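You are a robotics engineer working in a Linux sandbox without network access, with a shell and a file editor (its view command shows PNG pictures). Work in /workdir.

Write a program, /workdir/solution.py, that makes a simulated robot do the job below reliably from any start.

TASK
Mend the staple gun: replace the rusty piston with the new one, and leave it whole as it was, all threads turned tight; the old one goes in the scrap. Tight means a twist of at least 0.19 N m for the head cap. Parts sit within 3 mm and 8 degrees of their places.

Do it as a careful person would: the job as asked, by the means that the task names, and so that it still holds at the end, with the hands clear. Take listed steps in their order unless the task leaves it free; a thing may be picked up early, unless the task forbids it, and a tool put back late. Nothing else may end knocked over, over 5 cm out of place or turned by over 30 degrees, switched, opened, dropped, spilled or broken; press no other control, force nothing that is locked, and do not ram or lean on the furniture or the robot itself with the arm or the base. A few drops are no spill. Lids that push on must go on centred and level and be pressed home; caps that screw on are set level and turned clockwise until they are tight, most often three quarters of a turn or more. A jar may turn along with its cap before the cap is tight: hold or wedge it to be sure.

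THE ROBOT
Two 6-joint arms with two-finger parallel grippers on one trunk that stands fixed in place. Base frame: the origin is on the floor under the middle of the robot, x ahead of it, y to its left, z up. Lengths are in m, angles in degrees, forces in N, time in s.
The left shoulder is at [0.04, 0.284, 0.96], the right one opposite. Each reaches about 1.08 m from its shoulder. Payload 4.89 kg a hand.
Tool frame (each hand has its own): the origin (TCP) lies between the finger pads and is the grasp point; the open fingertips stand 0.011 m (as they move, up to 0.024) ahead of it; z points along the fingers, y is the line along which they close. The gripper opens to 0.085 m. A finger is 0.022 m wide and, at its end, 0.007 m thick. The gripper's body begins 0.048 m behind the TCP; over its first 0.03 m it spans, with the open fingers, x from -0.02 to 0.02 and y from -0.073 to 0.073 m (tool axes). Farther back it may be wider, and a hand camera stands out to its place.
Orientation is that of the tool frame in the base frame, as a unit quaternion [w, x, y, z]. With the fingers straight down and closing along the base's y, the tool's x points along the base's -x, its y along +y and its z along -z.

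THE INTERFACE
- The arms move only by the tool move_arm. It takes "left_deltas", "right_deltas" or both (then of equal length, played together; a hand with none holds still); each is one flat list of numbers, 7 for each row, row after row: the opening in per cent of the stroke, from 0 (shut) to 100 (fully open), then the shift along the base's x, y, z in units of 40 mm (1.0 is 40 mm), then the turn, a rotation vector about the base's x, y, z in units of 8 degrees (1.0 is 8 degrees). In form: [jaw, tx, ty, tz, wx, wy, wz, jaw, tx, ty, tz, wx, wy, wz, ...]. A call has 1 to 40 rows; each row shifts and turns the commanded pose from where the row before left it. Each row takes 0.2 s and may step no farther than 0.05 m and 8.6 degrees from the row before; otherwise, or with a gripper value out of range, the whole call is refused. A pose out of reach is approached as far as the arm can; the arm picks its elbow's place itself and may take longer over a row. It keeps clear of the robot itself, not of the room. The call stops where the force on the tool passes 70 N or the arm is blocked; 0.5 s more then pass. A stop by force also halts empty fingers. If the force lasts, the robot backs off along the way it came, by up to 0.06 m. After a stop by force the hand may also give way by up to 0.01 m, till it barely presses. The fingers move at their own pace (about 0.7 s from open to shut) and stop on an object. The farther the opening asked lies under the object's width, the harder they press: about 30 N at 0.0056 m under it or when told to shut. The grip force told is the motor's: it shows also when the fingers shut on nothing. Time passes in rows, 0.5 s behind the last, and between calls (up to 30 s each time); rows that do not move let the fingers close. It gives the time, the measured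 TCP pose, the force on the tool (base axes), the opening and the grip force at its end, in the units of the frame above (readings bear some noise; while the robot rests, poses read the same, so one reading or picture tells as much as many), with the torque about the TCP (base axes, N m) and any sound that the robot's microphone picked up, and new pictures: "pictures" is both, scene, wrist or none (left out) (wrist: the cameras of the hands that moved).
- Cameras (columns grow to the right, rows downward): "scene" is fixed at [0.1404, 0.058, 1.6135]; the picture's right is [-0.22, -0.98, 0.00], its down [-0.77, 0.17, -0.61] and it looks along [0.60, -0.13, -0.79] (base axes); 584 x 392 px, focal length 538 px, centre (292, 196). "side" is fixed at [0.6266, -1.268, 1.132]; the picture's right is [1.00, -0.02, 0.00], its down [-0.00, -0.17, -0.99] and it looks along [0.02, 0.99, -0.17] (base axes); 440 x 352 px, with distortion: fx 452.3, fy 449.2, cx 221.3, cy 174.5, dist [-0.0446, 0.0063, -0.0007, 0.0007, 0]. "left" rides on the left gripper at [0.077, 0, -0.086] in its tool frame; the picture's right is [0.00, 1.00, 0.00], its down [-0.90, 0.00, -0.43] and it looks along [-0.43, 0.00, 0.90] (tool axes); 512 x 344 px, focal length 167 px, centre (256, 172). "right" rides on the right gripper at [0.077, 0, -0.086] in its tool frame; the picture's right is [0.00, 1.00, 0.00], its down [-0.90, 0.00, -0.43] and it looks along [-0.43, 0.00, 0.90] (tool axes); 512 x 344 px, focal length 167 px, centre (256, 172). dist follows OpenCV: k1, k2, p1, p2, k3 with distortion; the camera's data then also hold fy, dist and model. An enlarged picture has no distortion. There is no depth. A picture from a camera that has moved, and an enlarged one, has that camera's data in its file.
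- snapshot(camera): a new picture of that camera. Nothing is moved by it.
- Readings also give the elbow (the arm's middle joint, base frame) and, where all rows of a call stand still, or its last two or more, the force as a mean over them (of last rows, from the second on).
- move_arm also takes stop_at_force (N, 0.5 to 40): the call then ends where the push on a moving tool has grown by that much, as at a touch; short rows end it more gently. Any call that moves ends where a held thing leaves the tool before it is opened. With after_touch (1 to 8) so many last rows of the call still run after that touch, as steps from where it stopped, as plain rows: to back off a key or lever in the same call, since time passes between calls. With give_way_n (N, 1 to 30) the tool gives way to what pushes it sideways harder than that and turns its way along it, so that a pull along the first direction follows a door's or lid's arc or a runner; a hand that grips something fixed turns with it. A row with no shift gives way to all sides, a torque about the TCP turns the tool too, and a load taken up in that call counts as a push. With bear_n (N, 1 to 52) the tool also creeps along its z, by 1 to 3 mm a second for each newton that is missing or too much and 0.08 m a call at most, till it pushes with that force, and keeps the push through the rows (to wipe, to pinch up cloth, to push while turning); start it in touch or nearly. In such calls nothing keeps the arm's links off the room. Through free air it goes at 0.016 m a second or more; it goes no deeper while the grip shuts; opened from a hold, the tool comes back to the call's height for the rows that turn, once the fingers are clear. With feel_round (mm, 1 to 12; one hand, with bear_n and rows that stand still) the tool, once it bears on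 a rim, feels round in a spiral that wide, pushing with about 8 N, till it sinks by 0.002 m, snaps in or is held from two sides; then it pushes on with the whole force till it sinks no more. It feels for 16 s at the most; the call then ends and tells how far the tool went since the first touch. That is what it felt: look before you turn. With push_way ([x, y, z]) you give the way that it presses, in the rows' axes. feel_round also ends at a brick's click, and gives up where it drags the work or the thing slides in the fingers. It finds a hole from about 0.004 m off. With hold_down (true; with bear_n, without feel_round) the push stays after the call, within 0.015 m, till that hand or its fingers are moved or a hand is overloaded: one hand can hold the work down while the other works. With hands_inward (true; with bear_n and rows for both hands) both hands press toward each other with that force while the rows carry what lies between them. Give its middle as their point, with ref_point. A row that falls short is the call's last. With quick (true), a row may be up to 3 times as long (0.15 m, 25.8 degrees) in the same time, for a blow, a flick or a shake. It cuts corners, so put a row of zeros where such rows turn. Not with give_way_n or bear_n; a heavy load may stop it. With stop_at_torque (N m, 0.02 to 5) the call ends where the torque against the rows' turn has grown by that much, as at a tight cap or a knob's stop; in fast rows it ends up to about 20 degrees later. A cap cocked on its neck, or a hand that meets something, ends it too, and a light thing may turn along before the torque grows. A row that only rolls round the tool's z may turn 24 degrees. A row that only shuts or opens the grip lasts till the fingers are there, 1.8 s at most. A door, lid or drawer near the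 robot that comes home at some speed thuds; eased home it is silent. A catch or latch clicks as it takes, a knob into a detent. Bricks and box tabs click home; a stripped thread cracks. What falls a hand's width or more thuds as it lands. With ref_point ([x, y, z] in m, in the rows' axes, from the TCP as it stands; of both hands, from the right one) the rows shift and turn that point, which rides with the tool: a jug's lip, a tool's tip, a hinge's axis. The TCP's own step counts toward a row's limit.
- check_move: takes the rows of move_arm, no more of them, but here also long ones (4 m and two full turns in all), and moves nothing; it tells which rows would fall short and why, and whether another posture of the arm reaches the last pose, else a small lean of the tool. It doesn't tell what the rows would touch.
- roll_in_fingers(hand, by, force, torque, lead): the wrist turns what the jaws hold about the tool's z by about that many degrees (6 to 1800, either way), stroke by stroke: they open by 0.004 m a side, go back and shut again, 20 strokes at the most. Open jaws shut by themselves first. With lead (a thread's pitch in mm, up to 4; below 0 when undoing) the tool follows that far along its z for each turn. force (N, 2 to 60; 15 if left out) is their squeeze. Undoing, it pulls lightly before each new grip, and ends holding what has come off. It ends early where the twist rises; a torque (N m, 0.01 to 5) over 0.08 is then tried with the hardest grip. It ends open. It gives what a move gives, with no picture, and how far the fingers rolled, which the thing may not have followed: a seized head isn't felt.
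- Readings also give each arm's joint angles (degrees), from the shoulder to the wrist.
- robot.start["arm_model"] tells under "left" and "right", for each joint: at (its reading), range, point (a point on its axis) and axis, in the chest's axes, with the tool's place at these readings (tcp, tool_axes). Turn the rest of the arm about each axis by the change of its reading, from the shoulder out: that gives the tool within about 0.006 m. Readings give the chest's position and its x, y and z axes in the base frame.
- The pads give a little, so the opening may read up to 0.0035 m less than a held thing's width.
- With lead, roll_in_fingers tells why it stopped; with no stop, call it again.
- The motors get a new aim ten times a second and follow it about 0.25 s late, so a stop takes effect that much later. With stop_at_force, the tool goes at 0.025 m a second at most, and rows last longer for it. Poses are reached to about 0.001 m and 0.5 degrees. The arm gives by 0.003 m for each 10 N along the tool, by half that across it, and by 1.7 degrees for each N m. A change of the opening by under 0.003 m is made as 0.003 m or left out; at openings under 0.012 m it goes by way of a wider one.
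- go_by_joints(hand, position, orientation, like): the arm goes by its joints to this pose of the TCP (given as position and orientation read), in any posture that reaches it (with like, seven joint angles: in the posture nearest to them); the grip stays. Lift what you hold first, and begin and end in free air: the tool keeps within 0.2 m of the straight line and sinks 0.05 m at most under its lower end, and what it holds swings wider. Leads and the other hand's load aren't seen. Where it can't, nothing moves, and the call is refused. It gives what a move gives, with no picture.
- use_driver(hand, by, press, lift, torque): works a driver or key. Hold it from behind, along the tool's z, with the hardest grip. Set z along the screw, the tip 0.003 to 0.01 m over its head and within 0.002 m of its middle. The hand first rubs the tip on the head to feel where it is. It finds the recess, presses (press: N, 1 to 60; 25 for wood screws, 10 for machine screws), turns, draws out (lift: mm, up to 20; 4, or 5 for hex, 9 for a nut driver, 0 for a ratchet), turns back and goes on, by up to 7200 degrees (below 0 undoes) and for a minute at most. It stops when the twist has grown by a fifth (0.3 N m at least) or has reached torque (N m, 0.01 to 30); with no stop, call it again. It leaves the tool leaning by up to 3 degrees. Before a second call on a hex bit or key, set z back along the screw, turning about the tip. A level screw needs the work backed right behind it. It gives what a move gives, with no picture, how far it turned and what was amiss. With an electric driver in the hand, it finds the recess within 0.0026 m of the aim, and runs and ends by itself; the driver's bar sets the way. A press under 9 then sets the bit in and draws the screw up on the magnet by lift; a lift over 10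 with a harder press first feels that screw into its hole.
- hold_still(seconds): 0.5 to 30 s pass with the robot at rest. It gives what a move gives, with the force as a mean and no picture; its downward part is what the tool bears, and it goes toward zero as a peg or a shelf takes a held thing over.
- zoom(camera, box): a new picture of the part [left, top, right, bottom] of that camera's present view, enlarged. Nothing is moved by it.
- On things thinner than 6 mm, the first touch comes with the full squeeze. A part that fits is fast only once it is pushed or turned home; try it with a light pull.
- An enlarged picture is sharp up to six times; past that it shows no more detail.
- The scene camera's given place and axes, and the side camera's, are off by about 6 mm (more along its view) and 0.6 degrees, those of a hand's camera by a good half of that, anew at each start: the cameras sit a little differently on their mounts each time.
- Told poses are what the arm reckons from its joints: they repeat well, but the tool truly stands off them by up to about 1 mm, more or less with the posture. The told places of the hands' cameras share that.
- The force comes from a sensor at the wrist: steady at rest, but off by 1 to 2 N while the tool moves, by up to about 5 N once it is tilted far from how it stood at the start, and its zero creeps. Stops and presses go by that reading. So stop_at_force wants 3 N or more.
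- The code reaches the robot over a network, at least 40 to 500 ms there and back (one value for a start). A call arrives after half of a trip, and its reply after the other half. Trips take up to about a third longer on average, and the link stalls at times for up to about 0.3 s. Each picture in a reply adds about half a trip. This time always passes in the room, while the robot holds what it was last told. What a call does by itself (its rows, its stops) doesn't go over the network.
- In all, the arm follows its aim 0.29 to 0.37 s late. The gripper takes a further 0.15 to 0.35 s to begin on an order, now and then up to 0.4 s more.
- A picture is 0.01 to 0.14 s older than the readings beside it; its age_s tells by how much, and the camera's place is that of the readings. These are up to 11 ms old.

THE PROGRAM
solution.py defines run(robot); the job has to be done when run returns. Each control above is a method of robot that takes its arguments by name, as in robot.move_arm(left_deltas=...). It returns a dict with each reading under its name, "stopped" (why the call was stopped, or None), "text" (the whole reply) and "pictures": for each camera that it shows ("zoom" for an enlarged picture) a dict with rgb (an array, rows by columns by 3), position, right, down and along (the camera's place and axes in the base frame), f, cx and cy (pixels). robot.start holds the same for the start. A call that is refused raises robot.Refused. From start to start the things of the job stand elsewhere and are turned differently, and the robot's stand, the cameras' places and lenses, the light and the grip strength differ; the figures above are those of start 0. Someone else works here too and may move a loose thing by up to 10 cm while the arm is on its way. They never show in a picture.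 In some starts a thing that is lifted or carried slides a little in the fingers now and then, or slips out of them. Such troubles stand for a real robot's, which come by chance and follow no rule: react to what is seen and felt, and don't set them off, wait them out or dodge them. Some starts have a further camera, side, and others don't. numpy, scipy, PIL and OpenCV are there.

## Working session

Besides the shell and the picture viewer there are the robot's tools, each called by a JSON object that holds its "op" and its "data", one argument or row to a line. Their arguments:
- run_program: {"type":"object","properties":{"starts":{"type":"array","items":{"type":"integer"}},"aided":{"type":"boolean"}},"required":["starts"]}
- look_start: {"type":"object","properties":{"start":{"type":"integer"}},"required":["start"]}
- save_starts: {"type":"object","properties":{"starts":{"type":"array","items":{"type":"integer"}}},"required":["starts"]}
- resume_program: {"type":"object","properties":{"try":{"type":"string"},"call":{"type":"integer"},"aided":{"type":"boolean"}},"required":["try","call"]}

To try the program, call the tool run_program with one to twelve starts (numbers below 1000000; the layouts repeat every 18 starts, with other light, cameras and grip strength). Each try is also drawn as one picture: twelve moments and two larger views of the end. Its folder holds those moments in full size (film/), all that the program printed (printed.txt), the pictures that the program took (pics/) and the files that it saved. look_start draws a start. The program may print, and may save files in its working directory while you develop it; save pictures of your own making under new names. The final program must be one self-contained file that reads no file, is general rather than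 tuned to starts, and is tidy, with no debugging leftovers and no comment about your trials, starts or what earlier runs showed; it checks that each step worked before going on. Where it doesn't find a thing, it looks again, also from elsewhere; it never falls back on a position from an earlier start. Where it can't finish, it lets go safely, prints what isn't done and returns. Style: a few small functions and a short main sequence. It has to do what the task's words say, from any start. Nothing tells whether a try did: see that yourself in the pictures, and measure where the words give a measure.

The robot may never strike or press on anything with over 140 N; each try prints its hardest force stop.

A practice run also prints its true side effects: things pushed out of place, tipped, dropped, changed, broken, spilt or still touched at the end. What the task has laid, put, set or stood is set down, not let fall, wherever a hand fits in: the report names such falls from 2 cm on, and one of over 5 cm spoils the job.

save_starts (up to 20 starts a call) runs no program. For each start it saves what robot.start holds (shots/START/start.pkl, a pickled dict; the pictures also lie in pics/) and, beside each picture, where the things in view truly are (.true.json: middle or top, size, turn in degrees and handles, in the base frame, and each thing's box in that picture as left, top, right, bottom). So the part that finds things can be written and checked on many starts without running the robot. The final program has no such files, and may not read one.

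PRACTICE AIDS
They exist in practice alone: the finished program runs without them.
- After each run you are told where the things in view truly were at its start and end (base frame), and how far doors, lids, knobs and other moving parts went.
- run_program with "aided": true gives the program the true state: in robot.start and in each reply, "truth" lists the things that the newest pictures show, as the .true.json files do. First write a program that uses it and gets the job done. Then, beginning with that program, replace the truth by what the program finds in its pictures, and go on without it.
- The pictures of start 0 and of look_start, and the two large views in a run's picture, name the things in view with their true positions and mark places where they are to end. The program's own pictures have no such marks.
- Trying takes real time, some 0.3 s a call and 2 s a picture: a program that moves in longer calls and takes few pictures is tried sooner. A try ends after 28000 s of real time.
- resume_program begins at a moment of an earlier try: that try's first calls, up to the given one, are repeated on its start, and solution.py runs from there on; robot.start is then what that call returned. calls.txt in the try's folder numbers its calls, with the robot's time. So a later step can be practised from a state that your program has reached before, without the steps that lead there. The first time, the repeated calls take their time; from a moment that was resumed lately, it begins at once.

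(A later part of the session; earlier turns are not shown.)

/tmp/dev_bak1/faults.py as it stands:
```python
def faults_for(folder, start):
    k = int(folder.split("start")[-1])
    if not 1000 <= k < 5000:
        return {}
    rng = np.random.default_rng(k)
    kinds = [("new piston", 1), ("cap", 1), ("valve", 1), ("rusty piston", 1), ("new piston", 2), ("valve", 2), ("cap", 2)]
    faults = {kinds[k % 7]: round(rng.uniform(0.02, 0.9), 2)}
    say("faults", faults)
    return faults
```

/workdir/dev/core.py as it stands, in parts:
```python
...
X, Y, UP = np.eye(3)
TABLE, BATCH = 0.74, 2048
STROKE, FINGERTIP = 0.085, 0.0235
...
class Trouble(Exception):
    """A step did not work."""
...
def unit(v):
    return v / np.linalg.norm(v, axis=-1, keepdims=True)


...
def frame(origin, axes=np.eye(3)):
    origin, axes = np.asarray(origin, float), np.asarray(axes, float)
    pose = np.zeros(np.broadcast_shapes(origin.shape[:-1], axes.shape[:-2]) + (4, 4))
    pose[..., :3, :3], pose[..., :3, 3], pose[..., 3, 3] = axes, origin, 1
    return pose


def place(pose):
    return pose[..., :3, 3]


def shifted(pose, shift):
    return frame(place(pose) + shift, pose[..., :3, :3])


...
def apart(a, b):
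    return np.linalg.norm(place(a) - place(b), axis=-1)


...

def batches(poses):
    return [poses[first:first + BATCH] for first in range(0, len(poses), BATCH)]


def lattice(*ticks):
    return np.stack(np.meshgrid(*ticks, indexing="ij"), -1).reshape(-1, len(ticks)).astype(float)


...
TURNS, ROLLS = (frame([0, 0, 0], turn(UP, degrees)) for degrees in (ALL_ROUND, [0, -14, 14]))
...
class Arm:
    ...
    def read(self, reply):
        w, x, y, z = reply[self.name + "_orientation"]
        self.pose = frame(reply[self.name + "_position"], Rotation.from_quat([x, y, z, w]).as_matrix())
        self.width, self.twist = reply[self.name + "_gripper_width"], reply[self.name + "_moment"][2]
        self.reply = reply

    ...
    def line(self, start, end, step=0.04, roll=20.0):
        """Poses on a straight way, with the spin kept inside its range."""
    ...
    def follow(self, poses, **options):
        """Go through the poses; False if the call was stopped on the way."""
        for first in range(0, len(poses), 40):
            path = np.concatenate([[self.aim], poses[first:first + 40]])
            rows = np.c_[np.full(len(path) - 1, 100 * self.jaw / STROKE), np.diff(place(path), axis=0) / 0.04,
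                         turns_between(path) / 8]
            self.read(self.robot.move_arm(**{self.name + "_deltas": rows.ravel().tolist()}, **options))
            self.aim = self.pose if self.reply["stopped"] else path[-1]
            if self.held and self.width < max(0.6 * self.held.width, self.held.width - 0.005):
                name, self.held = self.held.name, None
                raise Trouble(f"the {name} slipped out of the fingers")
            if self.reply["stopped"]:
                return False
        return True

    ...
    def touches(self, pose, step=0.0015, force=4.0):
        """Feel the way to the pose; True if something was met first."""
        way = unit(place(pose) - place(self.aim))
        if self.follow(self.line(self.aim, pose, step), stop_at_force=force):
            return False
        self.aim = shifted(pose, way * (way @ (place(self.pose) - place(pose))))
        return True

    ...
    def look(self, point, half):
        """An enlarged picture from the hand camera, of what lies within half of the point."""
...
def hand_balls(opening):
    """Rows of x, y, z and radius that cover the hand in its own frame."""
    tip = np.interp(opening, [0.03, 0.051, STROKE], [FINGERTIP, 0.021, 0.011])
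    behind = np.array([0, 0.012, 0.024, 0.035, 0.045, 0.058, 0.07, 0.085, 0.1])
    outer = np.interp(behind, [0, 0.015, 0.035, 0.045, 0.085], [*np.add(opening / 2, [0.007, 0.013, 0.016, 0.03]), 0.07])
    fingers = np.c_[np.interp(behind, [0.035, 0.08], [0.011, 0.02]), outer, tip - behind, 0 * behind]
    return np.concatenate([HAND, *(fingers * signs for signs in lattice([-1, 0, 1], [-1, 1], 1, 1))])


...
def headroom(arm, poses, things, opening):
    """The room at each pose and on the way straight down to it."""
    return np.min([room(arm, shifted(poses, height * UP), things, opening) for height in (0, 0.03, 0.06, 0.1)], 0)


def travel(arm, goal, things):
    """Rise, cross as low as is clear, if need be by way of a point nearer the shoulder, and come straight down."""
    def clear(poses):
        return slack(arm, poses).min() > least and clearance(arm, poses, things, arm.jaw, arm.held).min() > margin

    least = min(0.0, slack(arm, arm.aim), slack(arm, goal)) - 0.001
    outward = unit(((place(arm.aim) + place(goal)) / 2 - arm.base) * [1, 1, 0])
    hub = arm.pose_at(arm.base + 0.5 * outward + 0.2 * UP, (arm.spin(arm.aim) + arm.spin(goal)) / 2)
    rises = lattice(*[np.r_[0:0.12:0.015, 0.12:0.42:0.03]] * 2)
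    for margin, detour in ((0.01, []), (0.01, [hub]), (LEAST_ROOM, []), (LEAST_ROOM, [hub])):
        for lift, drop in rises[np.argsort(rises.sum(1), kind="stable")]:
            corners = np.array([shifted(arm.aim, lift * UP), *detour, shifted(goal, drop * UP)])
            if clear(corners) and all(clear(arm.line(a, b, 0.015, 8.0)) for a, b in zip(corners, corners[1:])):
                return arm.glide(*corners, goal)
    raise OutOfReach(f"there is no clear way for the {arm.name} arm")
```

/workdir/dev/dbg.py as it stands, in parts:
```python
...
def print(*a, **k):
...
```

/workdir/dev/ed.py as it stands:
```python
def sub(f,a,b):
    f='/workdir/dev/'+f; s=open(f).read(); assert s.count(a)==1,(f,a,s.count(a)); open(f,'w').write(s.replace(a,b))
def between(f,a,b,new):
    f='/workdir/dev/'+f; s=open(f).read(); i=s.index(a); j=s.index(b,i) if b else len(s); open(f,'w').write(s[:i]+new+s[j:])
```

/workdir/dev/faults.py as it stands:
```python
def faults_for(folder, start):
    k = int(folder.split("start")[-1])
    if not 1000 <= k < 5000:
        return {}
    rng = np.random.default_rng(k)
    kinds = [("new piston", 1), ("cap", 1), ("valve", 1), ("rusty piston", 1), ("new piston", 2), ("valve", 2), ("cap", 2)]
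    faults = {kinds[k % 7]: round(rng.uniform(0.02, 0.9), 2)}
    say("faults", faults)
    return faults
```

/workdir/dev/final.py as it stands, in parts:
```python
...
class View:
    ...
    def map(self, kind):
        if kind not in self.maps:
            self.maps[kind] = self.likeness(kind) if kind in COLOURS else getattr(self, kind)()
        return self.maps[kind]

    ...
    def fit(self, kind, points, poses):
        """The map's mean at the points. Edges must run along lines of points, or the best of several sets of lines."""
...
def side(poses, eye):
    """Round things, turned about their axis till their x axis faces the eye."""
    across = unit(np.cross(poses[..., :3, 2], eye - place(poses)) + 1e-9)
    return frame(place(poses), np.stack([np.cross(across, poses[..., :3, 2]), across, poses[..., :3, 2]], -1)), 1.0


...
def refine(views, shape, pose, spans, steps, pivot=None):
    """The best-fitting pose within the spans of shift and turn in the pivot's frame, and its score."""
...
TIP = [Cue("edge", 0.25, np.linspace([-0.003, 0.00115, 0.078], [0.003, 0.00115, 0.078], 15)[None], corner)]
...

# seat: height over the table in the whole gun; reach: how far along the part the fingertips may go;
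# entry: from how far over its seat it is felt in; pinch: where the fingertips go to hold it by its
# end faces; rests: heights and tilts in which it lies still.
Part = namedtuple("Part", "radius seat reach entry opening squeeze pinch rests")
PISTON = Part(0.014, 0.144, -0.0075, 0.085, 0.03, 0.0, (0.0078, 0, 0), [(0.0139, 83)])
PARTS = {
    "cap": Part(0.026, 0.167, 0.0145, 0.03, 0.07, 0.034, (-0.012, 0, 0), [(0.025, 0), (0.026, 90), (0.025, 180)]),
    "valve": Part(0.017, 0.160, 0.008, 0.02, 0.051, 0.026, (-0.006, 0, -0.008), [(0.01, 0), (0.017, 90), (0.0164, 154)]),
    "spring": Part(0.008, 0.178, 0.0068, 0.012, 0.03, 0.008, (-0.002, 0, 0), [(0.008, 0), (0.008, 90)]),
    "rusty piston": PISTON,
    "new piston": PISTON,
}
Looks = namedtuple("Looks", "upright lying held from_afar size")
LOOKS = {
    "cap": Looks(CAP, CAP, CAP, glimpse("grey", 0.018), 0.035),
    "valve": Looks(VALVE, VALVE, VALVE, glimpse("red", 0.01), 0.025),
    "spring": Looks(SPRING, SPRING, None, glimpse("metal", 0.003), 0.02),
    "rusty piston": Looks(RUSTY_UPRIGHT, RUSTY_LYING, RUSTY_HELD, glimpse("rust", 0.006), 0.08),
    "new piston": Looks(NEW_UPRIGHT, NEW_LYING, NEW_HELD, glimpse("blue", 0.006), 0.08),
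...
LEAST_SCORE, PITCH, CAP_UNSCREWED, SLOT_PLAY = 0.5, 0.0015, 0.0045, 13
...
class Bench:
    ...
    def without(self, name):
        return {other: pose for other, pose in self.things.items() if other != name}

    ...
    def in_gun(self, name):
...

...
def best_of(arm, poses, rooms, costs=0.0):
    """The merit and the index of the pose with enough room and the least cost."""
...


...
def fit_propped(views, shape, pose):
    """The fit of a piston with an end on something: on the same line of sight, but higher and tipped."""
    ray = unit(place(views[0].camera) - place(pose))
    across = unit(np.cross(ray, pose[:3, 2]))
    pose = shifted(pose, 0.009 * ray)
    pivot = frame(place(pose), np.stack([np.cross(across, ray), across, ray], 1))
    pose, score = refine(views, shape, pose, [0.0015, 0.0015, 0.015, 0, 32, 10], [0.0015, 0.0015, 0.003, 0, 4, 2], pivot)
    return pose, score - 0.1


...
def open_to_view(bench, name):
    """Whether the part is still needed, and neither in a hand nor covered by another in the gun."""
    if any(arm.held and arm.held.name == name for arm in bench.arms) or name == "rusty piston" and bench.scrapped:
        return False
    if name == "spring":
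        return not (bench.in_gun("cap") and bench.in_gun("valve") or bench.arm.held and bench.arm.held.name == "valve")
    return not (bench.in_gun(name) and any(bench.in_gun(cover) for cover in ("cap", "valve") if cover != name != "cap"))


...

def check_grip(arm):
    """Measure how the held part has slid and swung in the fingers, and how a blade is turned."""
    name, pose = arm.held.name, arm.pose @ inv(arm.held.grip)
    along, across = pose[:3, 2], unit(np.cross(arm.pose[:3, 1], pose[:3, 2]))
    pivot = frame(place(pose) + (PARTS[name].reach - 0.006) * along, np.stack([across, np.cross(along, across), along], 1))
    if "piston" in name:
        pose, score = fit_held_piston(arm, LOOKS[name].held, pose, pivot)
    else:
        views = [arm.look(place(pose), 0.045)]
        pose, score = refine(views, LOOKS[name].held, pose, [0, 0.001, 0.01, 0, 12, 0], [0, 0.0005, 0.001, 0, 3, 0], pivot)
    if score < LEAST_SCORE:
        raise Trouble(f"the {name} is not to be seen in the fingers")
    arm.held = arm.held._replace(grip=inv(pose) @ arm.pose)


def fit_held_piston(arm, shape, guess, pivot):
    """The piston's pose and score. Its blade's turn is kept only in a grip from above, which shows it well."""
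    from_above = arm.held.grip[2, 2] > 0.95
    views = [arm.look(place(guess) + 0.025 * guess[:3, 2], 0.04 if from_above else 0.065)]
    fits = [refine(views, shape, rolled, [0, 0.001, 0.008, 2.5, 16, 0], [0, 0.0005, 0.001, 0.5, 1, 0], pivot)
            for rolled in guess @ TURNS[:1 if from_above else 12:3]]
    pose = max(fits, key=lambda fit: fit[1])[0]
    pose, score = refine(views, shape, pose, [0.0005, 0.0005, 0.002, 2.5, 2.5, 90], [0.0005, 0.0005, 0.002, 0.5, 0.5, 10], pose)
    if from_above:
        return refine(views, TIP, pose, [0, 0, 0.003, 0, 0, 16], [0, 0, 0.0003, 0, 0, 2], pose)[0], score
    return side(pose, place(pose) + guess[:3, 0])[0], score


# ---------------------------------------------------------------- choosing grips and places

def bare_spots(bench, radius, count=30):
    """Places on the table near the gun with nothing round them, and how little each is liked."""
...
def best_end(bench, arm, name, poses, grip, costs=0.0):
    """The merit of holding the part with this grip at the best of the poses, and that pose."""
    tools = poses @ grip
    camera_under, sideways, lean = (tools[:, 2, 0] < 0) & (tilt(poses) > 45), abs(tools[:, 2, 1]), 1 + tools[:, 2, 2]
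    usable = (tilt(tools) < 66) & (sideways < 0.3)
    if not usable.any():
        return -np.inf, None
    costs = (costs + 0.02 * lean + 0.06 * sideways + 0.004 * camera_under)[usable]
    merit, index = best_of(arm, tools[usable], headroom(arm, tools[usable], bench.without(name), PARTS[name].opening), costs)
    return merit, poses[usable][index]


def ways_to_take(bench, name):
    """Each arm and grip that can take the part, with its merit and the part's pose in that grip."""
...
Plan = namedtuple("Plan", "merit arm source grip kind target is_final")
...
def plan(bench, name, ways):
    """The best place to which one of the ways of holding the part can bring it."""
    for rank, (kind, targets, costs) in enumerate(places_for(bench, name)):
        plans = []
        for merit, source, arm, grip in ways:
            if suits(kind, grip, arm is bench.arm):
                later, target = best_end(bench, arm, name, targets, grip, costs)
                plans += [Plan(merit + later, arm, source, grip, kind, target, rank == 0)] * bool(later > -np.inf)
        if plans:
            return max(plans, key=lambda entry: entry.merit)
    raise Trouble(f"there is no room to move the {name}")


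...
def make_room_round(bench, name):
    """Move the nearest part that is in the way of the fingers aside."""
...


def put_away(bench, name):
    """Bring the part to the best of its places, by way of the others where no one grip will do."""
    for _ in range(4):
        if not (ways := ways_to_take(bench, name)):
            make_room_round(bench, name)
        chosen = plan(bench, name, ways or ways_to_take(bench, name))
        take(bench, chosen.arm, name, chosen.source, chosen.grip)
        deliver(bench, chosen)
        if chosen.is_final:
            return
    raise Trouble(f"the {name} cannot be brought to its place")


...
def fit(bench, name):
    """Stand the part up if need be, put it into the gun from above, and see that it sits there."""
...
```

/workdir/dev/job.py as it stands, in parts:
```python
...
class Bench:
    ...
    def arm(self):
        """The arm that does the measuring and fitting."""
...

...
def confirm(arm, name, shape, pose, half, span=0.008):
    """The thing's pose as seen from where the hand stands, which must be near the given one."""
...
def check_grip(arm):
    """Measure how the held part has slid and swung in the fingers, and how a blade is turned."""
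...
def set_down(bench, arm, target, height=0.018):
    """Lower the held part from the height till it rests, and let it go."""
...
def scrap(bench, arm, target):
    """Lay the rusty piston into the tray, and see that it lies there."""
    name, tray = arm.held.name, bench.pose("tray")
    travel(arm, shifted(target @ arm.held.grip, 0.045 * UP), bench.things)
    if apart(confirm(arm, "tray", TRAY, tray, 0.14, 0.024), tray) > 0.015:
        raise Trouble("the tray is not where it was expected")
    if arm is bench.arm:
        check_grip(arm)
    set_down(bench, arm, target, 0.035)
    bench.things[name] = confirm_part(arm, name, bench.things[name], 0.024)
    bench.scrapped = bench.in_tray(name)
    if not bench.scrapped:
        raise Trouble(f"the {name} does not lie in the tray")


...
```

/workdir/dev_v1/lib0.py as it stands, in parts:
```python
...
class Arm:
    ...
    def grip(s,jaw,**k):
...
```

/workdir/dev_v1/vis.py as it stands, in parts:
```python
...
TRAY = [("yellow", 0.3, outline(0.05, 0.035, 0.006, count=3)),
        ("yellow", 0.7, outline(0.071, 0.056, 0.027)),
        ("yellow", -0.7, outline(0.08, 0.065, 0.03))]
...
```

```bash
cd /workdir && python3 - <<'E'
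exec(open('/workdir/dev/ed.py').read())
sub('core.py','''        way = unit(place(pose) - place(self.aim))
        if self.follow(self.line(self.aim, pose, step), stop_at_force=force):''','''        way, step = unit(place(pose) - place(self.aim)), max(step, apart(pose, self.aim) / (MOST_ROWS - 1))
        if self.follow(self.line(self.aim, pose, step), stop_at_force=force):''')
sub('core.py','''        for first in range(0, len(poses), 40):
            path = np.concatenate([[self.aim], poses[first:first + 40]])''','''        for batch in batches(poses, MOST_ROWS):
            path = np.concatenate([[self.aim], batch])''')
sub('core.py','''def batches(poses):
    return [poses[first:first + BATCH] for first in range(0, len(poses), BATCH)]''','''def batches(poses, size=BATCH):
    return [poses[first:first + size] for first in range(0, len(poses), size)]''')
sub('core.py','TABLE, BATCH = 0.74, 2048','TABLE, BATCH, MOST_ROWS = 0.74, 2048, 40')
sub('core.py','''    rises = lattice(*[np.r_[0:0.12:0.015, 0.12:0.42:0.03]] * 2)
''','''    rises = lattice(*[np.r_[0:0.24:0.015, 0.24:0.42:0.03]] * 2)
    costs = (rises + [place(arm.aim)[2], place(goal)[2]]).max(1) + 0.3 * rises.sum(1)
''')
sub('core.py','rises[np.argsort(rises.sum(1), kind="stable")]','rises[np.argsort(costs)]')
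sub('job.py','''    if apart(confirm(arm, "tray", TRAY, tray, 0.14, 0.024), tray) > 0.015:
        raise Trouble("the tray is not where it was expected")
    if arm is bench.arm:
        check_grip(arm)
    set_down(bench, arm, target, 0.035)''','''    seen = confirm(arm, "tray", TRAY, tray, 0.14, 0.024)
    if apart(seen, tray) > 0.015:
        raise Trouble("the tray is not where it was expected")
    if arm is bench.arm:
        check_grip(arm)
    set_down(bench, arm, shifted(target, (place(seen) - place(tray)) / 2), 0.035)''')
E
./mk; awk 'length>120{print FILENAME":"FNR": "length}' dev/core.py dev/vis.py dev/shapes.py dev/job.py; python3 -m pyflakes --version; python3 -m pycodestyle --version
```

```text
dev/core.py:257: 121
dev/job.py:12: 121
dev/job.py:273: 121
dev/job.py:400: 123
dev/job.py:405: 123
dev/job.py:418: 128
dev/job.py:465: 125
python3.13: No module named pyflakes
python3.13: No module named pycodestyle
```

```bash
cd /workdir && python3 - <<'E'
exec(open('/workdir/dev/ed.py').read())
sub('core.py','''    outer = np.interp(behind, [0, 0.015, 0.035, 0.045, 0.085], [*np.add(opening / 2, [0.007, 0.013, 0.016, 0.03]), 0.07])
''','''    bulges = [*np.add(opening / 2, [0.007, 0.013, 0.016, 0.03]), 0.07]
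    outer = np.interp(behind, [0, 0.015, 0.035, 0.045, 0.085], bulges)
''')
between('job.py','PARTS = {','Looks = namedtuple','''PARTS = {
    "cap": Part(0.026, 0.167, 0.0145, 0.03, 0.07, 0.034, (-0.012, 0, 0),
                [(0.025, 0), (0.026, 90), (0.025, 180)]),
    "valve": Part(0.017, 0.160, 0.008, 0.02, 0.051, 0.026, (-0.006, 0, -0.008),
                  [(0.01, 0), (0.017, 90), (0.0164, 154)]),
    "spring": Part(0.008, 0.178, 0.0068, 0.012, 0.03, 0.008, (-0.002, 0, 0),
                   [(0.008, 0), (0.008, 90)]),
    "rusty piston": PISTON,
    "new piston": PISTON,
}
# The shapes by which a part is known, and how far it extends. The spring has so much play on its
# stem that its place in the fingers need not be measured.
''')
sub('job.py','''# seat: height over the table in the whole gun; reach: how far along the part the fingertips may go;
# entry: from how far over its seat it is felt in; pinch: where the fingertips go to hold it by its
# end faces; rests: heights and tilts in which it lies still.''','''# seat: height over the table in the whole gun; reach: how far along the part the fingertips may go;
# entry: from how far over its seat it is felt in; opening, squeeze: the jaws' widths to pass and to
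# hold it; pinch: where the fingertips go to hold it by its end faces; rests: heights and tilts in
# which it lies still.''')
sub('job.py','''    pose, score = refine(views, shape, pose, [0.0015, 0.0015, 0.015, 0, 32, 10], [0.0015, 0.0015, 0.003, 0, 4, 2], pivot)
''','''    spans, steps = [0.0015, 0.0015, 0.015, 0, 32, 10], [0.0015, 0.0015, 0.003, 0, 4, 2]
    pose, score = refine(views, shape, pose, spans, steps, pivot)
''')
between('job.py','def check_grip(arm):','# ---------------------------------------------------------------- choosing','''def check_grip(arm):
    """Measure how the held part has slid and swung in the fingers, and how a blade is turned."""
    name, guess = arm.held.name, arm.pose @ inv(arm.held.grip)
    along, across = guess[:3, 2], unit(np.cross(arm.pose[:3, 1], guess[:3, 2]))
    pads = place(guess) + (PARTS[name].reach - 0.006) * along
    pivot = frame(pads, np.stack([across, np.cross(along, across), along], 1))
    if "piston" in name:
        pose, score = fit_held_piston(arm, LOOKS[name].held, guess, pivot)
    else:
        spans, steps = [0, 0.001, 0.01, 0, 12, 0], [0, 0.0005, 0.001, 0, 3, 0]
        pose, score = refine([arm.look(place(guess), 0.045)], LOOKS[name].held, guess, spans, steps, pivot)
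    if score < LEAST_SCORE:
        raise Trouble(f"the {name} is not to be seen in the fingers")
    arm.held = arm.held._replace(grip=inv(pose) @ arm.pose)


def fit_held_piston(arm, shape, guess, pivot):
    """The piston's pose and score. Its blade's turn is kept only in a grip from above, which shows it well."""
    from_above = arm.held.grip[2, 2] > 0.95
    views = [arm.look(place(guess) + 0.025 * guess[:3, 2], 0.04 if from_above else 0.065)]
    fits = [refine(views, shape, rolled, [0, 0.001, 0.008, 2.5, 16, 0], [0, 0.0005, 0.001, 0.5, 1, 0], pivot)
            for rolled in guess @ TURNS[:1 if from_above else 12:3]]
    pose = max(fits, key=lambda fit: fit[1])[0]
    spans, steps = [0.0005, 0.0005, 0.002, 2.5, 2.5, 90], [0.0005, 0.0005, 0.002, 0.5, 0.5, 10]
    pose, score = refine(views, shape, pose, spans, steps, pose)
    if from_above:
        return refine(views, TIP, pose, [0, 0, 0.003, 0, 0, 16], [0, 0, 0.0003, 0, 0, 2], pose)[0], score
    return side(pose, place(pose) + guess[:3, 0])[0], score


''')
sub('job.py','''    merit, index = best_of(arm, tools[usable], headroom(arm, tools[usable], bench.without(name), PARTS[name].opening), costs)
''','''    rooms = headroom(arm, tools[usable], bench.without(name), PARTS[name].opening)
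    merit, index = best_of(arm, tools[usable], rooms, costs)
''')
sub('job.py','''                plans += [Plan(merit + later, arm, source, grip, kind, target, rank == 0)] * bool(later > -np.inf)
''','''                if later > -np.inf:
                    plans.append(Plan(merit + later, arm, source, grip, kind, target, rank == 0))
''')
sub('job.py','''    return not (bench.in_gun(name) and any(bench.in_gun(cover) for cover in ("cap", "valve") if cover != name != "cap"))
''','''    covers = {"cap": [], "valve": ["cap"]}.get(name, ["cap", "valve"])
    return not (bench.in_gun(name) and any(map(bench.in_gun, covers)))
''')
sub('job.py','''        if not (ways := ways_to_take(bench, name)):
            make_room_round(bench, name)
        chosen = plan(bench, name, ways or ways_to_take(bench, name))
''','''        if not (ways := ways_to_take(bench, name)):
            make_room_round(bench, name)
            ways = ways_to_take(bench, name)
        chosen = plan(bench, name, ways)
''')
E
cat > dev/lint.py <<'E'
import ast,builtins,re,symtable
src=open('/workdir/dev/final.py').read(); tree=ast.parse(src)
top=symtable.symtable(src,'f','exec'); names={s.get_name() for s in top.get_symbols() if s.is_assigned() or s.is_imported() or s.is_namespace()}
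used={n.id for n in ast.walk(tree) if isinstance(n,ast.Name) and isinstance(n.ctx,ast.Load)}
print('unused globals',sorted(names-used-{'run'}))
def walk(t):
    for s in t.get_symbols():
        if s.is_global() and s.is_referenced() and s.get_name() not in names and not hasattr(builtins,s.get_name()): print('undefined',t.get_name(),s.get_name())
    for c in t.get_children(): walk(c)
walk(top)
for f in ast.walk(tree):
    if isinstance(f,ast.FunctionDef):
        st={n.id for n in ast.walk(f) if isinstance(n,ast.Name) and isinstance(n.ctx,ast.Store)}|{a.arg for a in f.args.args}
        ld={n.id for n in ast.walk(f) if isinstance(n,ast.Name) and isinstance(n.ctx,ast.Load)}
        if st-ld-{'_','self'}: print('unused in',f.name,st-ld-{'_','self'})
        if f.end_lineno-f.lineno>24: print('long',f.name,f.end_lineno-f.lineno)
attrs={n.attr for n in ast.walk(tree) if isinstance(n,ast.Attribute)}
for c in tree.body:
    if isinstance(c,ast.ClassDef): print(c.name,[f.name for f in c.body if isinstance(f,ast.FunctionDef) and f.name not in attrs and f.name!='__init__'],end=' ')
print([i+1 for i,l in enumerate(src.split('\n')) if len(l)>120], len(src.split('\n')))
E
./mk; python3 dev/lint.py
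```

```text
unused globals []
unused in fixed {'eye'}
Trouble [] OutOfReach [] Arm [] View ['grain', 'ridge', 'change'] Bench [] [] 1450
```

```bash
cd /workdir && ./mk final && cp solution.py dev/solution_v3.py
```

```text
(no output)
```

{"op": "run_program", "data": {
  "starts": [5400,5401,5402,5403,5404,5405,5406,5407,5408,5409,5410,5411]
}}

```text
start 5400: the program ran to its end; ended at 429 s after 190 calls; force stops 0; side effects: none; picture: runs/039_start5400/film.png
truly, at the start (base frame, m): new piston middle [0.561, -0.024, 0.75], turned 20.0 degrees; head cap middle [0.649, -0.001, 0.907], turned -45.0 degrees; scrap top [0.807, -0.267, 0.744], turned -44.0 degrees; piston holder middle [0.491, 0.096, 0.779], turned -39.0 degrees; leaflet middle [0.829, 0.131, 0.873], turned -62.0 degrees
truly, at the end (base frame, m): new piston middle [0.649, -0.001, 0.855], turned -47.0 degrees; head cap middle [0.649, -0.001, 0.907], turned 32.0 degrees; rusty piston middle [0.82, -0.274, 0.753], turned -141.0 degrees; scrap top [0.807, -0.267, 0.744], turned -44.0 degrees

start 5401: the program ran to its end; ended at 434 s after 182 calls; force stops 0; side effects: none; picture: runs/039_start5401/film.png
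truly, at the start (base frame, m): new piston middle [0.433, -0.258, 0.75], turned -35.0 degrees; head cap middle [0.508, -0.36, 0.907], turned -90.0 degrees; scrap top [0.537, -0.747, 0.744], turned -62.0 degrees
truly, at the end (base frame, m): new piston middle [0.508, -0.36, 0.855], turned -90.0 degrees; head cap middle [0.508, -0.36, 0.907], turned -10.0 degrees; rusty piston middle [0.549, -0.748, 0.754], turned -139.0 degrees; scrap top [0.537, -0.747, 0.744], turned -62.0 degrees

start 5402: the program ran to its end; ended at 449 s after 212 calls; force stops 0; side effects: none; picture: runs/039_start5402/film.png
truly, at the start (base frame, m): new piston middle [0.67, 0.285, 0.75], turned 113.0 degrees; head cap middle [0.72, 0.14, 0.907], turned -45.0 degrees; scrap top [0.989, -0.082, 0.744], turned -45.0 degrees; piston holder middle [0.532, 0.201, 0.779], turned -83.0 degrees
truly, at the end (base frame, m): new piston middle [0.72, 0.14, 0.855], turned -46.0 degrees; head cap middle [0.72, 0.14, 0.907], turned 44.0 degrees; rusty piston middle [0.999, -0.085, 0.754], turned 66.0 degrees; scrap top [0.989, -0.082, 0.744], turned -45.0 degrees

start 5403: the program ran to its end; ended at 431 s after 194 calls; force stops 0; side effects: none; picture: runs/039_start5403/film.png
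truly, at the start (base frame, m): new piston middle [0.742, 0.083, 0.75], turned -171.0 degrees; head cap middle [0.649, -0.001, 0.907], turned -45.0 degrees; scrap top [0.887, -0.27, 0.744], turned -12.0 degrees; piston holder middle [0.641, 0.2, 0.779], turned -37.0 degrees; leaflet middle [0.86, 0.248, 0.873], turned -58.0 degrees
truly, at the end (base frame, m): new piston middle [0.649, -0.002, 0.855], turned -45.0 degrees; head cap middle [0.649, -0.001, 0.907], turned 88.0 degrees; rusty piston middle [0.9, -0.261, 0.754], turned 67.0 degrees; scrap top [0.887, -0.27, 0.744], turned -12.0 degrees

start 5404: the program ran to its end; ended at 467 s after 185 calls; force stops 0; side effects: none; picture: runs/039_start5404/film.png
truly, at the start (base frame, m): new piston middle [0.672, -0.125, 0.753], turned -99.0 degrees; head cap middle [0.649, -0.001, 0.907], turned -45.0 degrees; scrap top [0.815, -0.23, 0.744], turned -57.0 degrees; piston holder middle [0.602, 0.187, 0.779], turned -77.0 degrees
truly, at the end (base frame, m): new piston middle [0.649, -0.002, 0.855], turned -45.0 degrees; head cap middle [0.649, -0.001, 0.907], turned 98.0 degrees; rusty piston middle [0.797, -0.229, 0.754], turned -152.0 degrees; scrap top [0.815, -0.23, 0.744], turned -57.0 degrees

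start 5405: the program ran to its end; ended at 389 s after 182 calls; force stops 0; side effects: none; picture: runs/039_start5405/film.png
truly, at the start (base frame, m): new piston middle [0.454, 0.097, 0.75], turned 42.0 degrees; head cap middle [0.649, -0.001, 0.907], turned -45.0 degrees; scrap top [0.867, -0.255, 0.744], turned -43.0 degrees; piston holder middle [0.484, 0.128, 0.779], turned -15.0 degrees
truly, at the end (base frame, m): new piston middle [0.649, -0.001, 0.855], turned -45.0 degrees; head cap middle [0.649, -0.001, 0.907], turned 26.0 degrees; rusty piston middle [0.866, -0.237, 0.753], turned 55.0 degrees; scrap top [0.867, -0.255, 0.744], turned -43.0 degrees

start 5406: the program ran to its end; ended at 442 s after 193 calls; force stops 0; side effects: none; picture: runs/039_start5406/film.png
truly, at the start (base frame, m): new piston middle [0.666, 0.235, 0.75], turned 122.0 degrees; head cap middle [0.649, 0.14, 0.907], turned -45.0 degrees; scrap top [0.86, -0.124, 0.744], turned -21.0 degrees; piston holder middle [0.473, 0.163, 0.779], turned -46.0 degrees
truly, at the end (base frame, m): new piston middle [0.649, 0.14, 0.855], turned 135.0 degrees; head cap middle [0.649, 0.14, 0.907], turned 84.0 degrees; rusty piston middle [0.866, -0.143, 0.754], turned 42.0 degrees; scrap top [0.86, -0.124, 0.744], turned -21.0 degrees

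start 5407: the program ran to its end; ended at 657 s after 336 calls; force stops 0; side effects: none; picture: runs/039_start5407/film.png
truly, at the start (base frame, m): new piston middle [0.508, 0.193, 0.75], turned -20.0 degrees; head cap middle [0.408, 0.19, 0.907], turned -90.0 degrees; scrap top [0.419, -0.198, 0.744], turned -65.0 degrees; leaflet middle [0.734, 0.148, 0.873], turned -99.0 degrees; scrap tray middle [0.419, -0.198, 0.755], turned -65.0 degrees
truly, at the end (base frame, m): new piston middle [0.408, 0.19, 0.855], turned -91.0 degrees; head cap middle [0.408, 0.19, 0.907], turned 15.0 degrees; rusty piston middle [0.413, -0.195, 0.754], turned 28.0 degrees; scrap top [0.419, -0.198, 0.744], turned -65.0 degrees; brown swatch middle [0.373, -0.58, 0.756], turned -90.0 degrees
Trouble: the left arm was stopped: stopped in row 6 (left hand): the arm was blocked (forearm on something outside); the commanded pose is now the measured one
Trouble: there is no room to move the rusty piston
Trouble: there is no room to move the rusty piston
Trouble: the rusty piston slipped out of the fingers
Trouble: the rusty piston slipped out of the fingers

start 5408: the program ran to its end; ended at 415 s after 192 calls; force stops 0; side effects: none; picture: runs/039_start5408/film.png
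truly, at the start (base frame, m): new piston middle [0.719, -0.133, 0.75], turned 165.0 degrees; head cap middle [0.72, -0.001, 0.907], turned -45.0 degrees; scrap top [0.89, -0.257, 0.744], turned -68.0 degrees; piston holder middle [0.53, 0.075, 0.779], turned -73.0 degrees
truly, at the end (base frame, m): new piston middle [0.72, -0.001, 0.855], turned 134.0 degrees; head cap middle [0.72, -0.001, 0.907], turned 77.0 degrees; rusty piston middle [0.875, -0.249, 0.754], turned -170.0 degrees; scrap top [0.89, -0.257, 0.744], turned -68.0 degrees

start 5409: the program ran to its end; ended at 394 s after 181 calls; force stops 0; side effects: none; picture: runs/039_start5409/film.png
truly, at the start (base frame, m): new piston middle [0.384, -0.182, 0.75], turned 146.0 degrees; head cap middle [0.458, -0.41, 0.907], turned -90.0 degrees; scrap top [0.48, -0.796, 0.744], turned -62.0 degrees; leaflet middle [0.639, -0.42, 0.873], turned -88.0 degrees; piston holder middle [0.481, -0.308, 0.779], turned -98.0 degrees
truly, at the end (base frame, m): new piston middle [0.458, -0.41, 0.855], turned -90.0 degrees; head cap middle [0.458, -0.41, 0.907], turned -126.0 degrees; rusty piston middle [0.482, -0.78, 0.754], turned -141.0 degrees; scrap top [0.48, -0.796, 0.744], turned -62.0 degrees

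start 5410: the program ran to its end; ended at 417 s after 190 calls; force stops 0; side effects: none; picture: runs/039_start5410/film.png
truly, at the start (base frame, m): new piston middle [0.473, -0.208, 0.75], turned -102.0 degrees; head cap middle [0.508, -0.36, 0.907], turned -90.0 degrees; scrap top [0.458, -0.695, 0.744], turned -66.0 degrees; piston holder middle [0.412, -0.282, 0.779], turned -77.0 degrees
truly, at the end (base frame, m): new piston middle [0.508, -0.359, 0.855], turned -90.0 degrees; head cap middle [0.508, -0.36, 0.907], turned 21.0 degrees; rusty piston middle [0.444, -0.686, 0.754], turned 36.0 degrees; scrap top [0.458, -0.695, 0.744], turned -66.0 degrees

start 5411: the program ran to its end; ended at 394 s after 183 calls; force stops 0; side effects: none; picture: runs/039_start5411/film.png
truly, at the start (base frame, m): new piston middle [0.573, -0.128, 0.75], turned 89.0 degrees; head cap middle [0.558, -0.31, 0.907], turned -90.0 degrees; scrap top [0.533, -0.663, 0.744], turned -120.0 degrees
truly, at the end (base frame, m): new piston middle [0.558, -0.31, 0.855], turned -90.0 degrees; head cap middle [0.558, -0.31, 0.907], turned 59.0 degrees; rusty piston middle [0.537, -0.675, 0.754], turned 161.0 degrees; scrap top [0.533, -0.663, 0.744], turned -120.0 degrees
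```

View /workdir/runs/039_start5407/film.png

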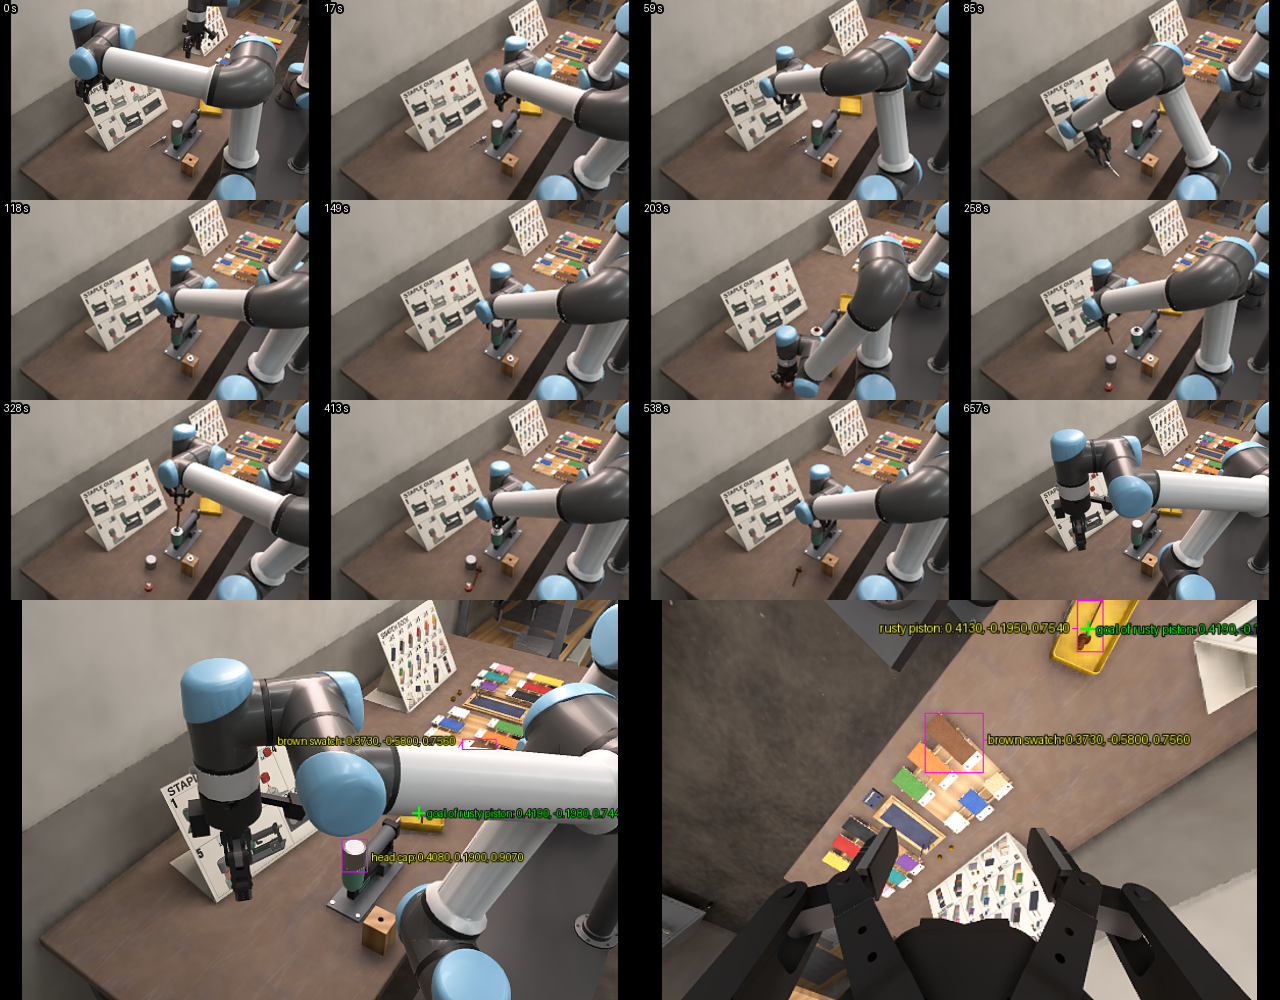

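```bash
cd /workdir && head -c 600 runs/039_start5407/calls.txt; echo; grep -n -i 'block\|stopp' runs/039_start5407/calls.txt | cut -c1-220 | head; ls runs/039_start5407 runs/039_start5407/film; grep -l 'blocked' runs/*/log.txt | head
```

```text
1 0.1 s snapshot
2 0.2 s snapshot
3 0.3 s snapshot
4 5.3 s move_arm
5 8.8 s move_arm
6 8.9 s zoom
7 9.0 s zoom
8 11.1 s move_arm
9 11.1 s zoom
10 11.3 s zoom
11 13.3 s move_arm
12 13.4 s zoom
13 13.5 s zoom
14 15.8 s move_arm
15 15.8 s zoom
16 17.4 s move_arm
17 17.5 s zoom
18 18.9 s move_arm
19 18.9 s zoom
20 21.3 s move_arm
21 21.4 s zoom
22 24.9 s move_arm
23 25.0 s zoom
24 26.6 s move_arm
25 28.8 s move_arm
26 29.7 s move_arm
27 34.1 s move_arm
28 35.0 s move_arm
29 37.2 s move_arm
30 41.2 s move_arm
31 41.2 s zoom
32 43.3 s move_arm
33 43.3 s zoom
34 51.9 s move_arm
35 52.0 s zoom
36 53.8
runs/039_start5407:
calls.txt
film
film.png
pics
printed.txt
solution.py

runs/039_start5407/film:
00_0s.png
01_17s.png
02_59s.png
03_85s.png
04_118s.png
05_149s.png
06_203s.png
07_258s.png
08_328s.png
09_413s.png
10_538s.png
11_657s.png
runs/027_start1010/log.txt
```

```bash
cd /workdir && ./mk && grep -h 'blocked' runs/027_start1010/log.txt | cut -c1-250 | head -3
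```

```text
  58 t128 l n27 j100 [0.5455 0.2274 0.8352] F [10.5 -3.5 20.2] Mz 0.79 w 0.0836 g 0.0 stops so far: 3, the hardest at 99 N stopped in row 1 (left hand): the arm was blocked (hand on something outside); the command
  61 t132 l n27 j100 [0.5472 0.2293 0.8349] F [-2.6  0.7 16. ] Mz -0.27 w 0.084 g 0.0 stops so far: 4, the hardest at 99 N stopped in row 1 (left hand): the arm was blocked (hand on something outside); the command
  64 t136 l n27 j100 [0.5469 0.2302 0.8348] F [-1.9  0.3 12. ] Mz -0.16 w 0.084 g 0.1 stops so far: 5, the hardest at 99 N stopped in row 1 (left hand): the arm was blocked (hand on something outside); the command
```

{"op": "run_program", "data": {
  "starts": [5407],
  "aided": true
}}

```text
start 5407: the program ran to its end; ended at 420 s after 189 calls; force stops 0; side effects: none; picture: runs/040_start5407/film.png
truly, at the start (base frame, m): new piston middle [0.508, 0.193, 0.75], turned -20.0 degrees; head cap middle [0.408, 0.19, 0.907], turned -90.0 degrees; scrap top [0.419, -0.198, 0.744], turned -65.0 degrees; leaflet middle [0.734, 0.148, 0.873], turned -99.0 degrees; scrap tray middle [0.419, -0.198, 0.755], turned -65.0 degrees
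truly, at the end (base frame, m): new piston middle [0.407, 0.19, 0.855], turned 89.0 degrees; head cap middle [0.408, 0.19, 0.907], turned 8.0 degrees; rusty piston middle [0.41, -0.215, 0.753], turned -43.0 degrees; scrap top [0.419, -0.198, 0.744], turned -65.0 degrees; brown swatch middle [0.373, -0.58, 0.756], turned -90.0 degrees
```

```bash
cd /workdir && awk '$2>195 && $2<345' runs/039_start5407/calls.txt | tr '\n' ';' | sed 's/move_arm/m/g; s/ s / /g'; echo; ls runs/039_start5407/pics | head -5; grep '^#' runs/040_start5407/log.txt | cut -c1-130 | sed -n 1,22p; awk '/plan rusty/{p=1} /confirm rusty/{if(p)exit} p' runs/040_start5407/log.txt | cut -c1-130 | grep -v truth
```

```text
95 195.6 m;96 197.9 m;97 200.4 m;98 203.5 m;99 208.1 m;100 209.9 m;101 210.9 m;102 218.2 m;103 221.6 m;104 224.1 m;105 225.7 m;106 230.9 m;107 231.0 zoom;108 231.2 zoom;109 239.2 m;110 244.0 m;111 249.8 m;112 249.8 zoom;113 249.9 zoom;114 252.0 m;115 252.0 zoom;116 252.1 zoom;117 254.2 m;118 254.2 zoom;119 254.3 zoom;120 258.2 m;121 258.3 zoom;122 260.3 m;123 260.4 zoom;124 264.7 m;125 264.8 zoom;126 266.6 m;127 266.7 zoom;128 271.6 m;129 271.7 zoom;130 273.5 m;131 273.6 zoom;132 278.1 m;133 278.1 zoom;134 280.2 m;135 280.2 zoom;136 287.3 m;137 289.9 m;138 289.9 zoom;139 290.1 zoom;140 292.1 m;141 292.2 zoom;142 292.3 zoom;143 294.3 m;144 294.4 zoom;145 294.5 zoom;146 298.1 m;147 298.2 zoom;148 300.1 m;149 300.1 zoom;150 305.1 m;151 305.1 zoom;152 307.2 m;153 307.2 zoom;154 312.0 m;155 312.1 zoom;156 313.9 m;157 314.0 zoom;158 318.4 m;159 318.4 zoom;160 320.3 m;161 320.3 zoom;162 327.6 m;163 329.9 m;164 330.0 zoom;165 330.1 zoom;166 332.1 m;167 332.2 zoom;168 332.3 zoom;169 334.0 m;170 335.4 m;171 337.4 m;172 340.0 m;173 340.0 zoom;174 340.1 zoom;175 342.2 m;176 342.2 zoom;177 342.4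 zoom;178 344.4 m;179 344.5 zoom;180 344.6 zoom;
000_left.json
000_left.png
000_right.json
000_right.png
000_scene.json
#13 overview   scores []
#29 calibrate  [0.4075 0.1899 0.7406] tilt 180.0 scores [0.8  0.64 0.74 0.67 0.73]
#33 find_near cap True [0.408  0.1903 0.9076] tilt 0.0 scores [0.74 0.74 0.74]
#37 find_near new piston True [0.4979 0.1654 0.7545] tilt 83.0 scores [0.88 0.83 0.85]
#37 plan new piston left table [0.4465 0.3399 0.7545] tilt 83 lean 83 merit 0.081 ways 12 cpu 2
#40 confirm new piston [0.4979 0.1652 0.7545] tilt 83.0 scores [0.87]
#47 plan new piston left holder [0.3004 0.2442 0.8226] tilt 0 lean 45 merit 0.029 ways 34 cpu 0
#49 confirm new piston [0.4483 0.336  0.7545] tilt 83.0 scores [0.88]
#54 check_grip new piston [0.3    0.2454 0.9196] tilt 0.8 scores [1.16 0.9  0.96 0.89 1.19]
#55 confirm holder [0.301  0.2441 0.7406] tilt 180.0 scores [0.87]
#64 confirm cap [0.4078 0.1898 0.9076] tilt 0.0 scores [0.75]
#88 plan cap left table [0.4575 0.3199 0.7656] tilt 0 lean 0 merit 0.068 ways 1 cpu 0
#93 plan valve left table [0.5575 0.2599 0.7506] tilt 0 lean 0 merit 0.084 ways 32 cpu 5
#96 confirm valve [0.4075 0.19   0.9006] tilt 0.0 scores [0.87]
#103 plan rusty piston left tray [ 0.413  -0.1877  0.7585] tilt 83 lean 52 merit 0.016 ways 32 cpu 5
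#109 confirm tray [ 0.4166 -0.198   0.7406] tilt 180.0 scores [0.8]
#110 check_grip rusty piston [ 0.4121 -0.1871  0.8025] tilt 82.7 scores [1.17 1.36 1.42 1.19 1.5 ]
#115 confirm rusty piston [ 0.4119 -0.1859  0.7585] tilt 83.0 scores [0.84]
#117 confirm new piston [0.303  0.2449 0.8226] tilt 0.0 scores [0.82]
#122 check_grip new piston [0.4076 0.1895 0.9808] tilt 0.7 scores [1.34 1.37 0.22]
#130 confirm new piston [0.4075 0.1899 0.8846] tilt 0.0 scores [0.86]
#133 confirm valve [0.5582 0.26   0.7506] tilt 0.0 scores [0.86]
#103 plan rusty piston left tray [ 0.413  -0.1877  0.7585] tilt 83 lean 52 merit 0.016 ways 32 cpu 5
  104 t229 l n2 j35 [0.5582 0.2602 0.801 ] F [ 0.4  0.  -0.4] Mz 0.0 w 0.0297 g 0.1
  105 t233 l n14 j35 [0.4045 0.1783 0.951 ] F [ 2.9 -1.  -0.4] Mz 0.36 w 0.0297 g 0.0
  106 t236 l n9 j35 _force=6 [0.4042 0.1781 0.9155] F [ 3.4 -0.9  0.8] Mz 0.45 w 0.0297 g 0.1
  107 t237 l n2 j0 [0.4042 0.1781 0.9155] F [ 3.6 -1.   1.3] Mz 0.47 w 0.014 g 29.9
  108 t242 l n20 j0 [ 0.4153 -0.1587  0.8191] F [-1.3  1.1  0.8] Mz 0.13 w 0.014 g 30.1
#109 confirm tray [ 0.4166 -0.198   0.7406] tilt 180.0 scores [0.8]
#110 check_grip rusty piston [ 0.4121 -0.1871  0.8025] tilt 82.7 scores [1.17 1.36 1.42 1.19 1.5 ]
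  111 t249 l n3 j0 [ 0.417  -0.1563  0.8103] F [-1.8  1.   1. ] Mz 0.14 w 0.014 g 30.1
  112 t257 l n40 j0 _force=4.0 [ 0.4169 -0.1565  0.7739] F [-1.1  1.7  1.4] Mz 0.1 w 0.014 g 30.1 stopped in row 37 (left hand): t
  113 t258 l n2 j35 [ 0.4168 -0.1566  0.7739] F [-1.3  1.4  1. ] Mz 0.11 w 0.0297 g 0.0
  114 t259 l n1 j35 [ 0.4165 -0.1564  0.8091] F [-1.6  1.   0.1] Mz 0.1 w 0.0297 g 0.1
```

```bash
cd /workdir && cat > solution.py <<'E'
def run(robot):
    s = robot.start
    print({k: v for k, v in s.items() if k.startswith("left")}, s["stopped"])
E
python3 - <<'E'
import glob,json,cv2,numpy as np
F=sorted(glob.glob('/workdir/runs/039_start5407/pics/10[78]*.png')+glob.glob('/workdir/runs/039_start5407/pics/11[25]*.png'));print(F, sorted(glob.glob('/workdir/runs/039_start5407/pics/*.png'))[30:36])
E
```

```text
[] ['/workdir/runs/039_start5407/pics/140_zoom.png', '/workdir/runs/039_start5407/pics/141_zoom.png', '/workdir/runs/039_start5407/pics/143_zoom.png', '/workdir/runs/039_start5407/pics/144_zoom.png', '/workdir/runs/039_start5407/pics/146_zoom.png', '/workdir/runs/039_start5407/pics/147_zoom.png']
```

{"op": "resume_program", "data": {
  "try": "039_start5407",
  "call": 109
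}}

```text
start 5407: the program ran to its end; ended at 239 s after 0 calls; force stops 0; side effects: wgun worn is still touched; picture: runs/041_start5407/film.png
truly, at the start (base frame, m): new piston middle [0.508, 0.193, 0.75], turned -20.0 degrees; head cap middle [0.408, 0.19, 0.907], turned -90.0 degrees; scrap top [0.419, -0.198, 0.744], turned -65.0 degrees; leaflet middle [0.734, 0.148, 0.873], turned -99.0 degrees; scrap tray middle [0.419, -0.198, 0.755], turned -65.0 degrees
truly, at the end (base frame, m): new piston middle [0.302, 0.246, 0.793], turned -7.0 degrees; head valve middle [0.398, 0.42, 0.753], turned -46.0 degrees; valve spring middle [0.398, 0.42, 0.768], turned -46.0 degrees; head cap middle [0.458, 0.32, 0.765], turned 15.0 degrees; rusty piston middle [0.414, -0.206, 0.832], turned -55.0 degrees; scrap top [0.419, -0.198, 0.744], turned -65.0 degrees; scrap tray middle [0.419, -0.198, 0.755], turned -65.0 degrees; piston holder middle [0.302, 0.246, 0.779], turned -89.0 degrees; leaflet middle [0.734, 0.148, 0.873], turned -99.0 degrees; brown swatch middle [0.373, -0.58, 0.756], turned -90.0 degrees
{'left_position': [0.418, -0.139, 0.8536], 'left_orientation': [-0.287, -0.645, 0.651, -0.279], 'left_wrist_force': [-2.0, 1.3, -0.1], 'left_moment': [-0.09, -0.21, 0.21], 'left_gripper_width': 0.0136, 'left_grasp_force': 29.6, 'left_joint angles': [31.8, 33.4, 0.0, 118.2, 180.4, 50.8, 131.7], 'left_elbow': [0.255, 0.2911, 1.315], "left joints allow a turn about the tool's z of": [300.0, -40.0]} stopped in row 6 (left hand): the arm was blocked (forearm on something outside); the commanded pose is now the measured one
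```

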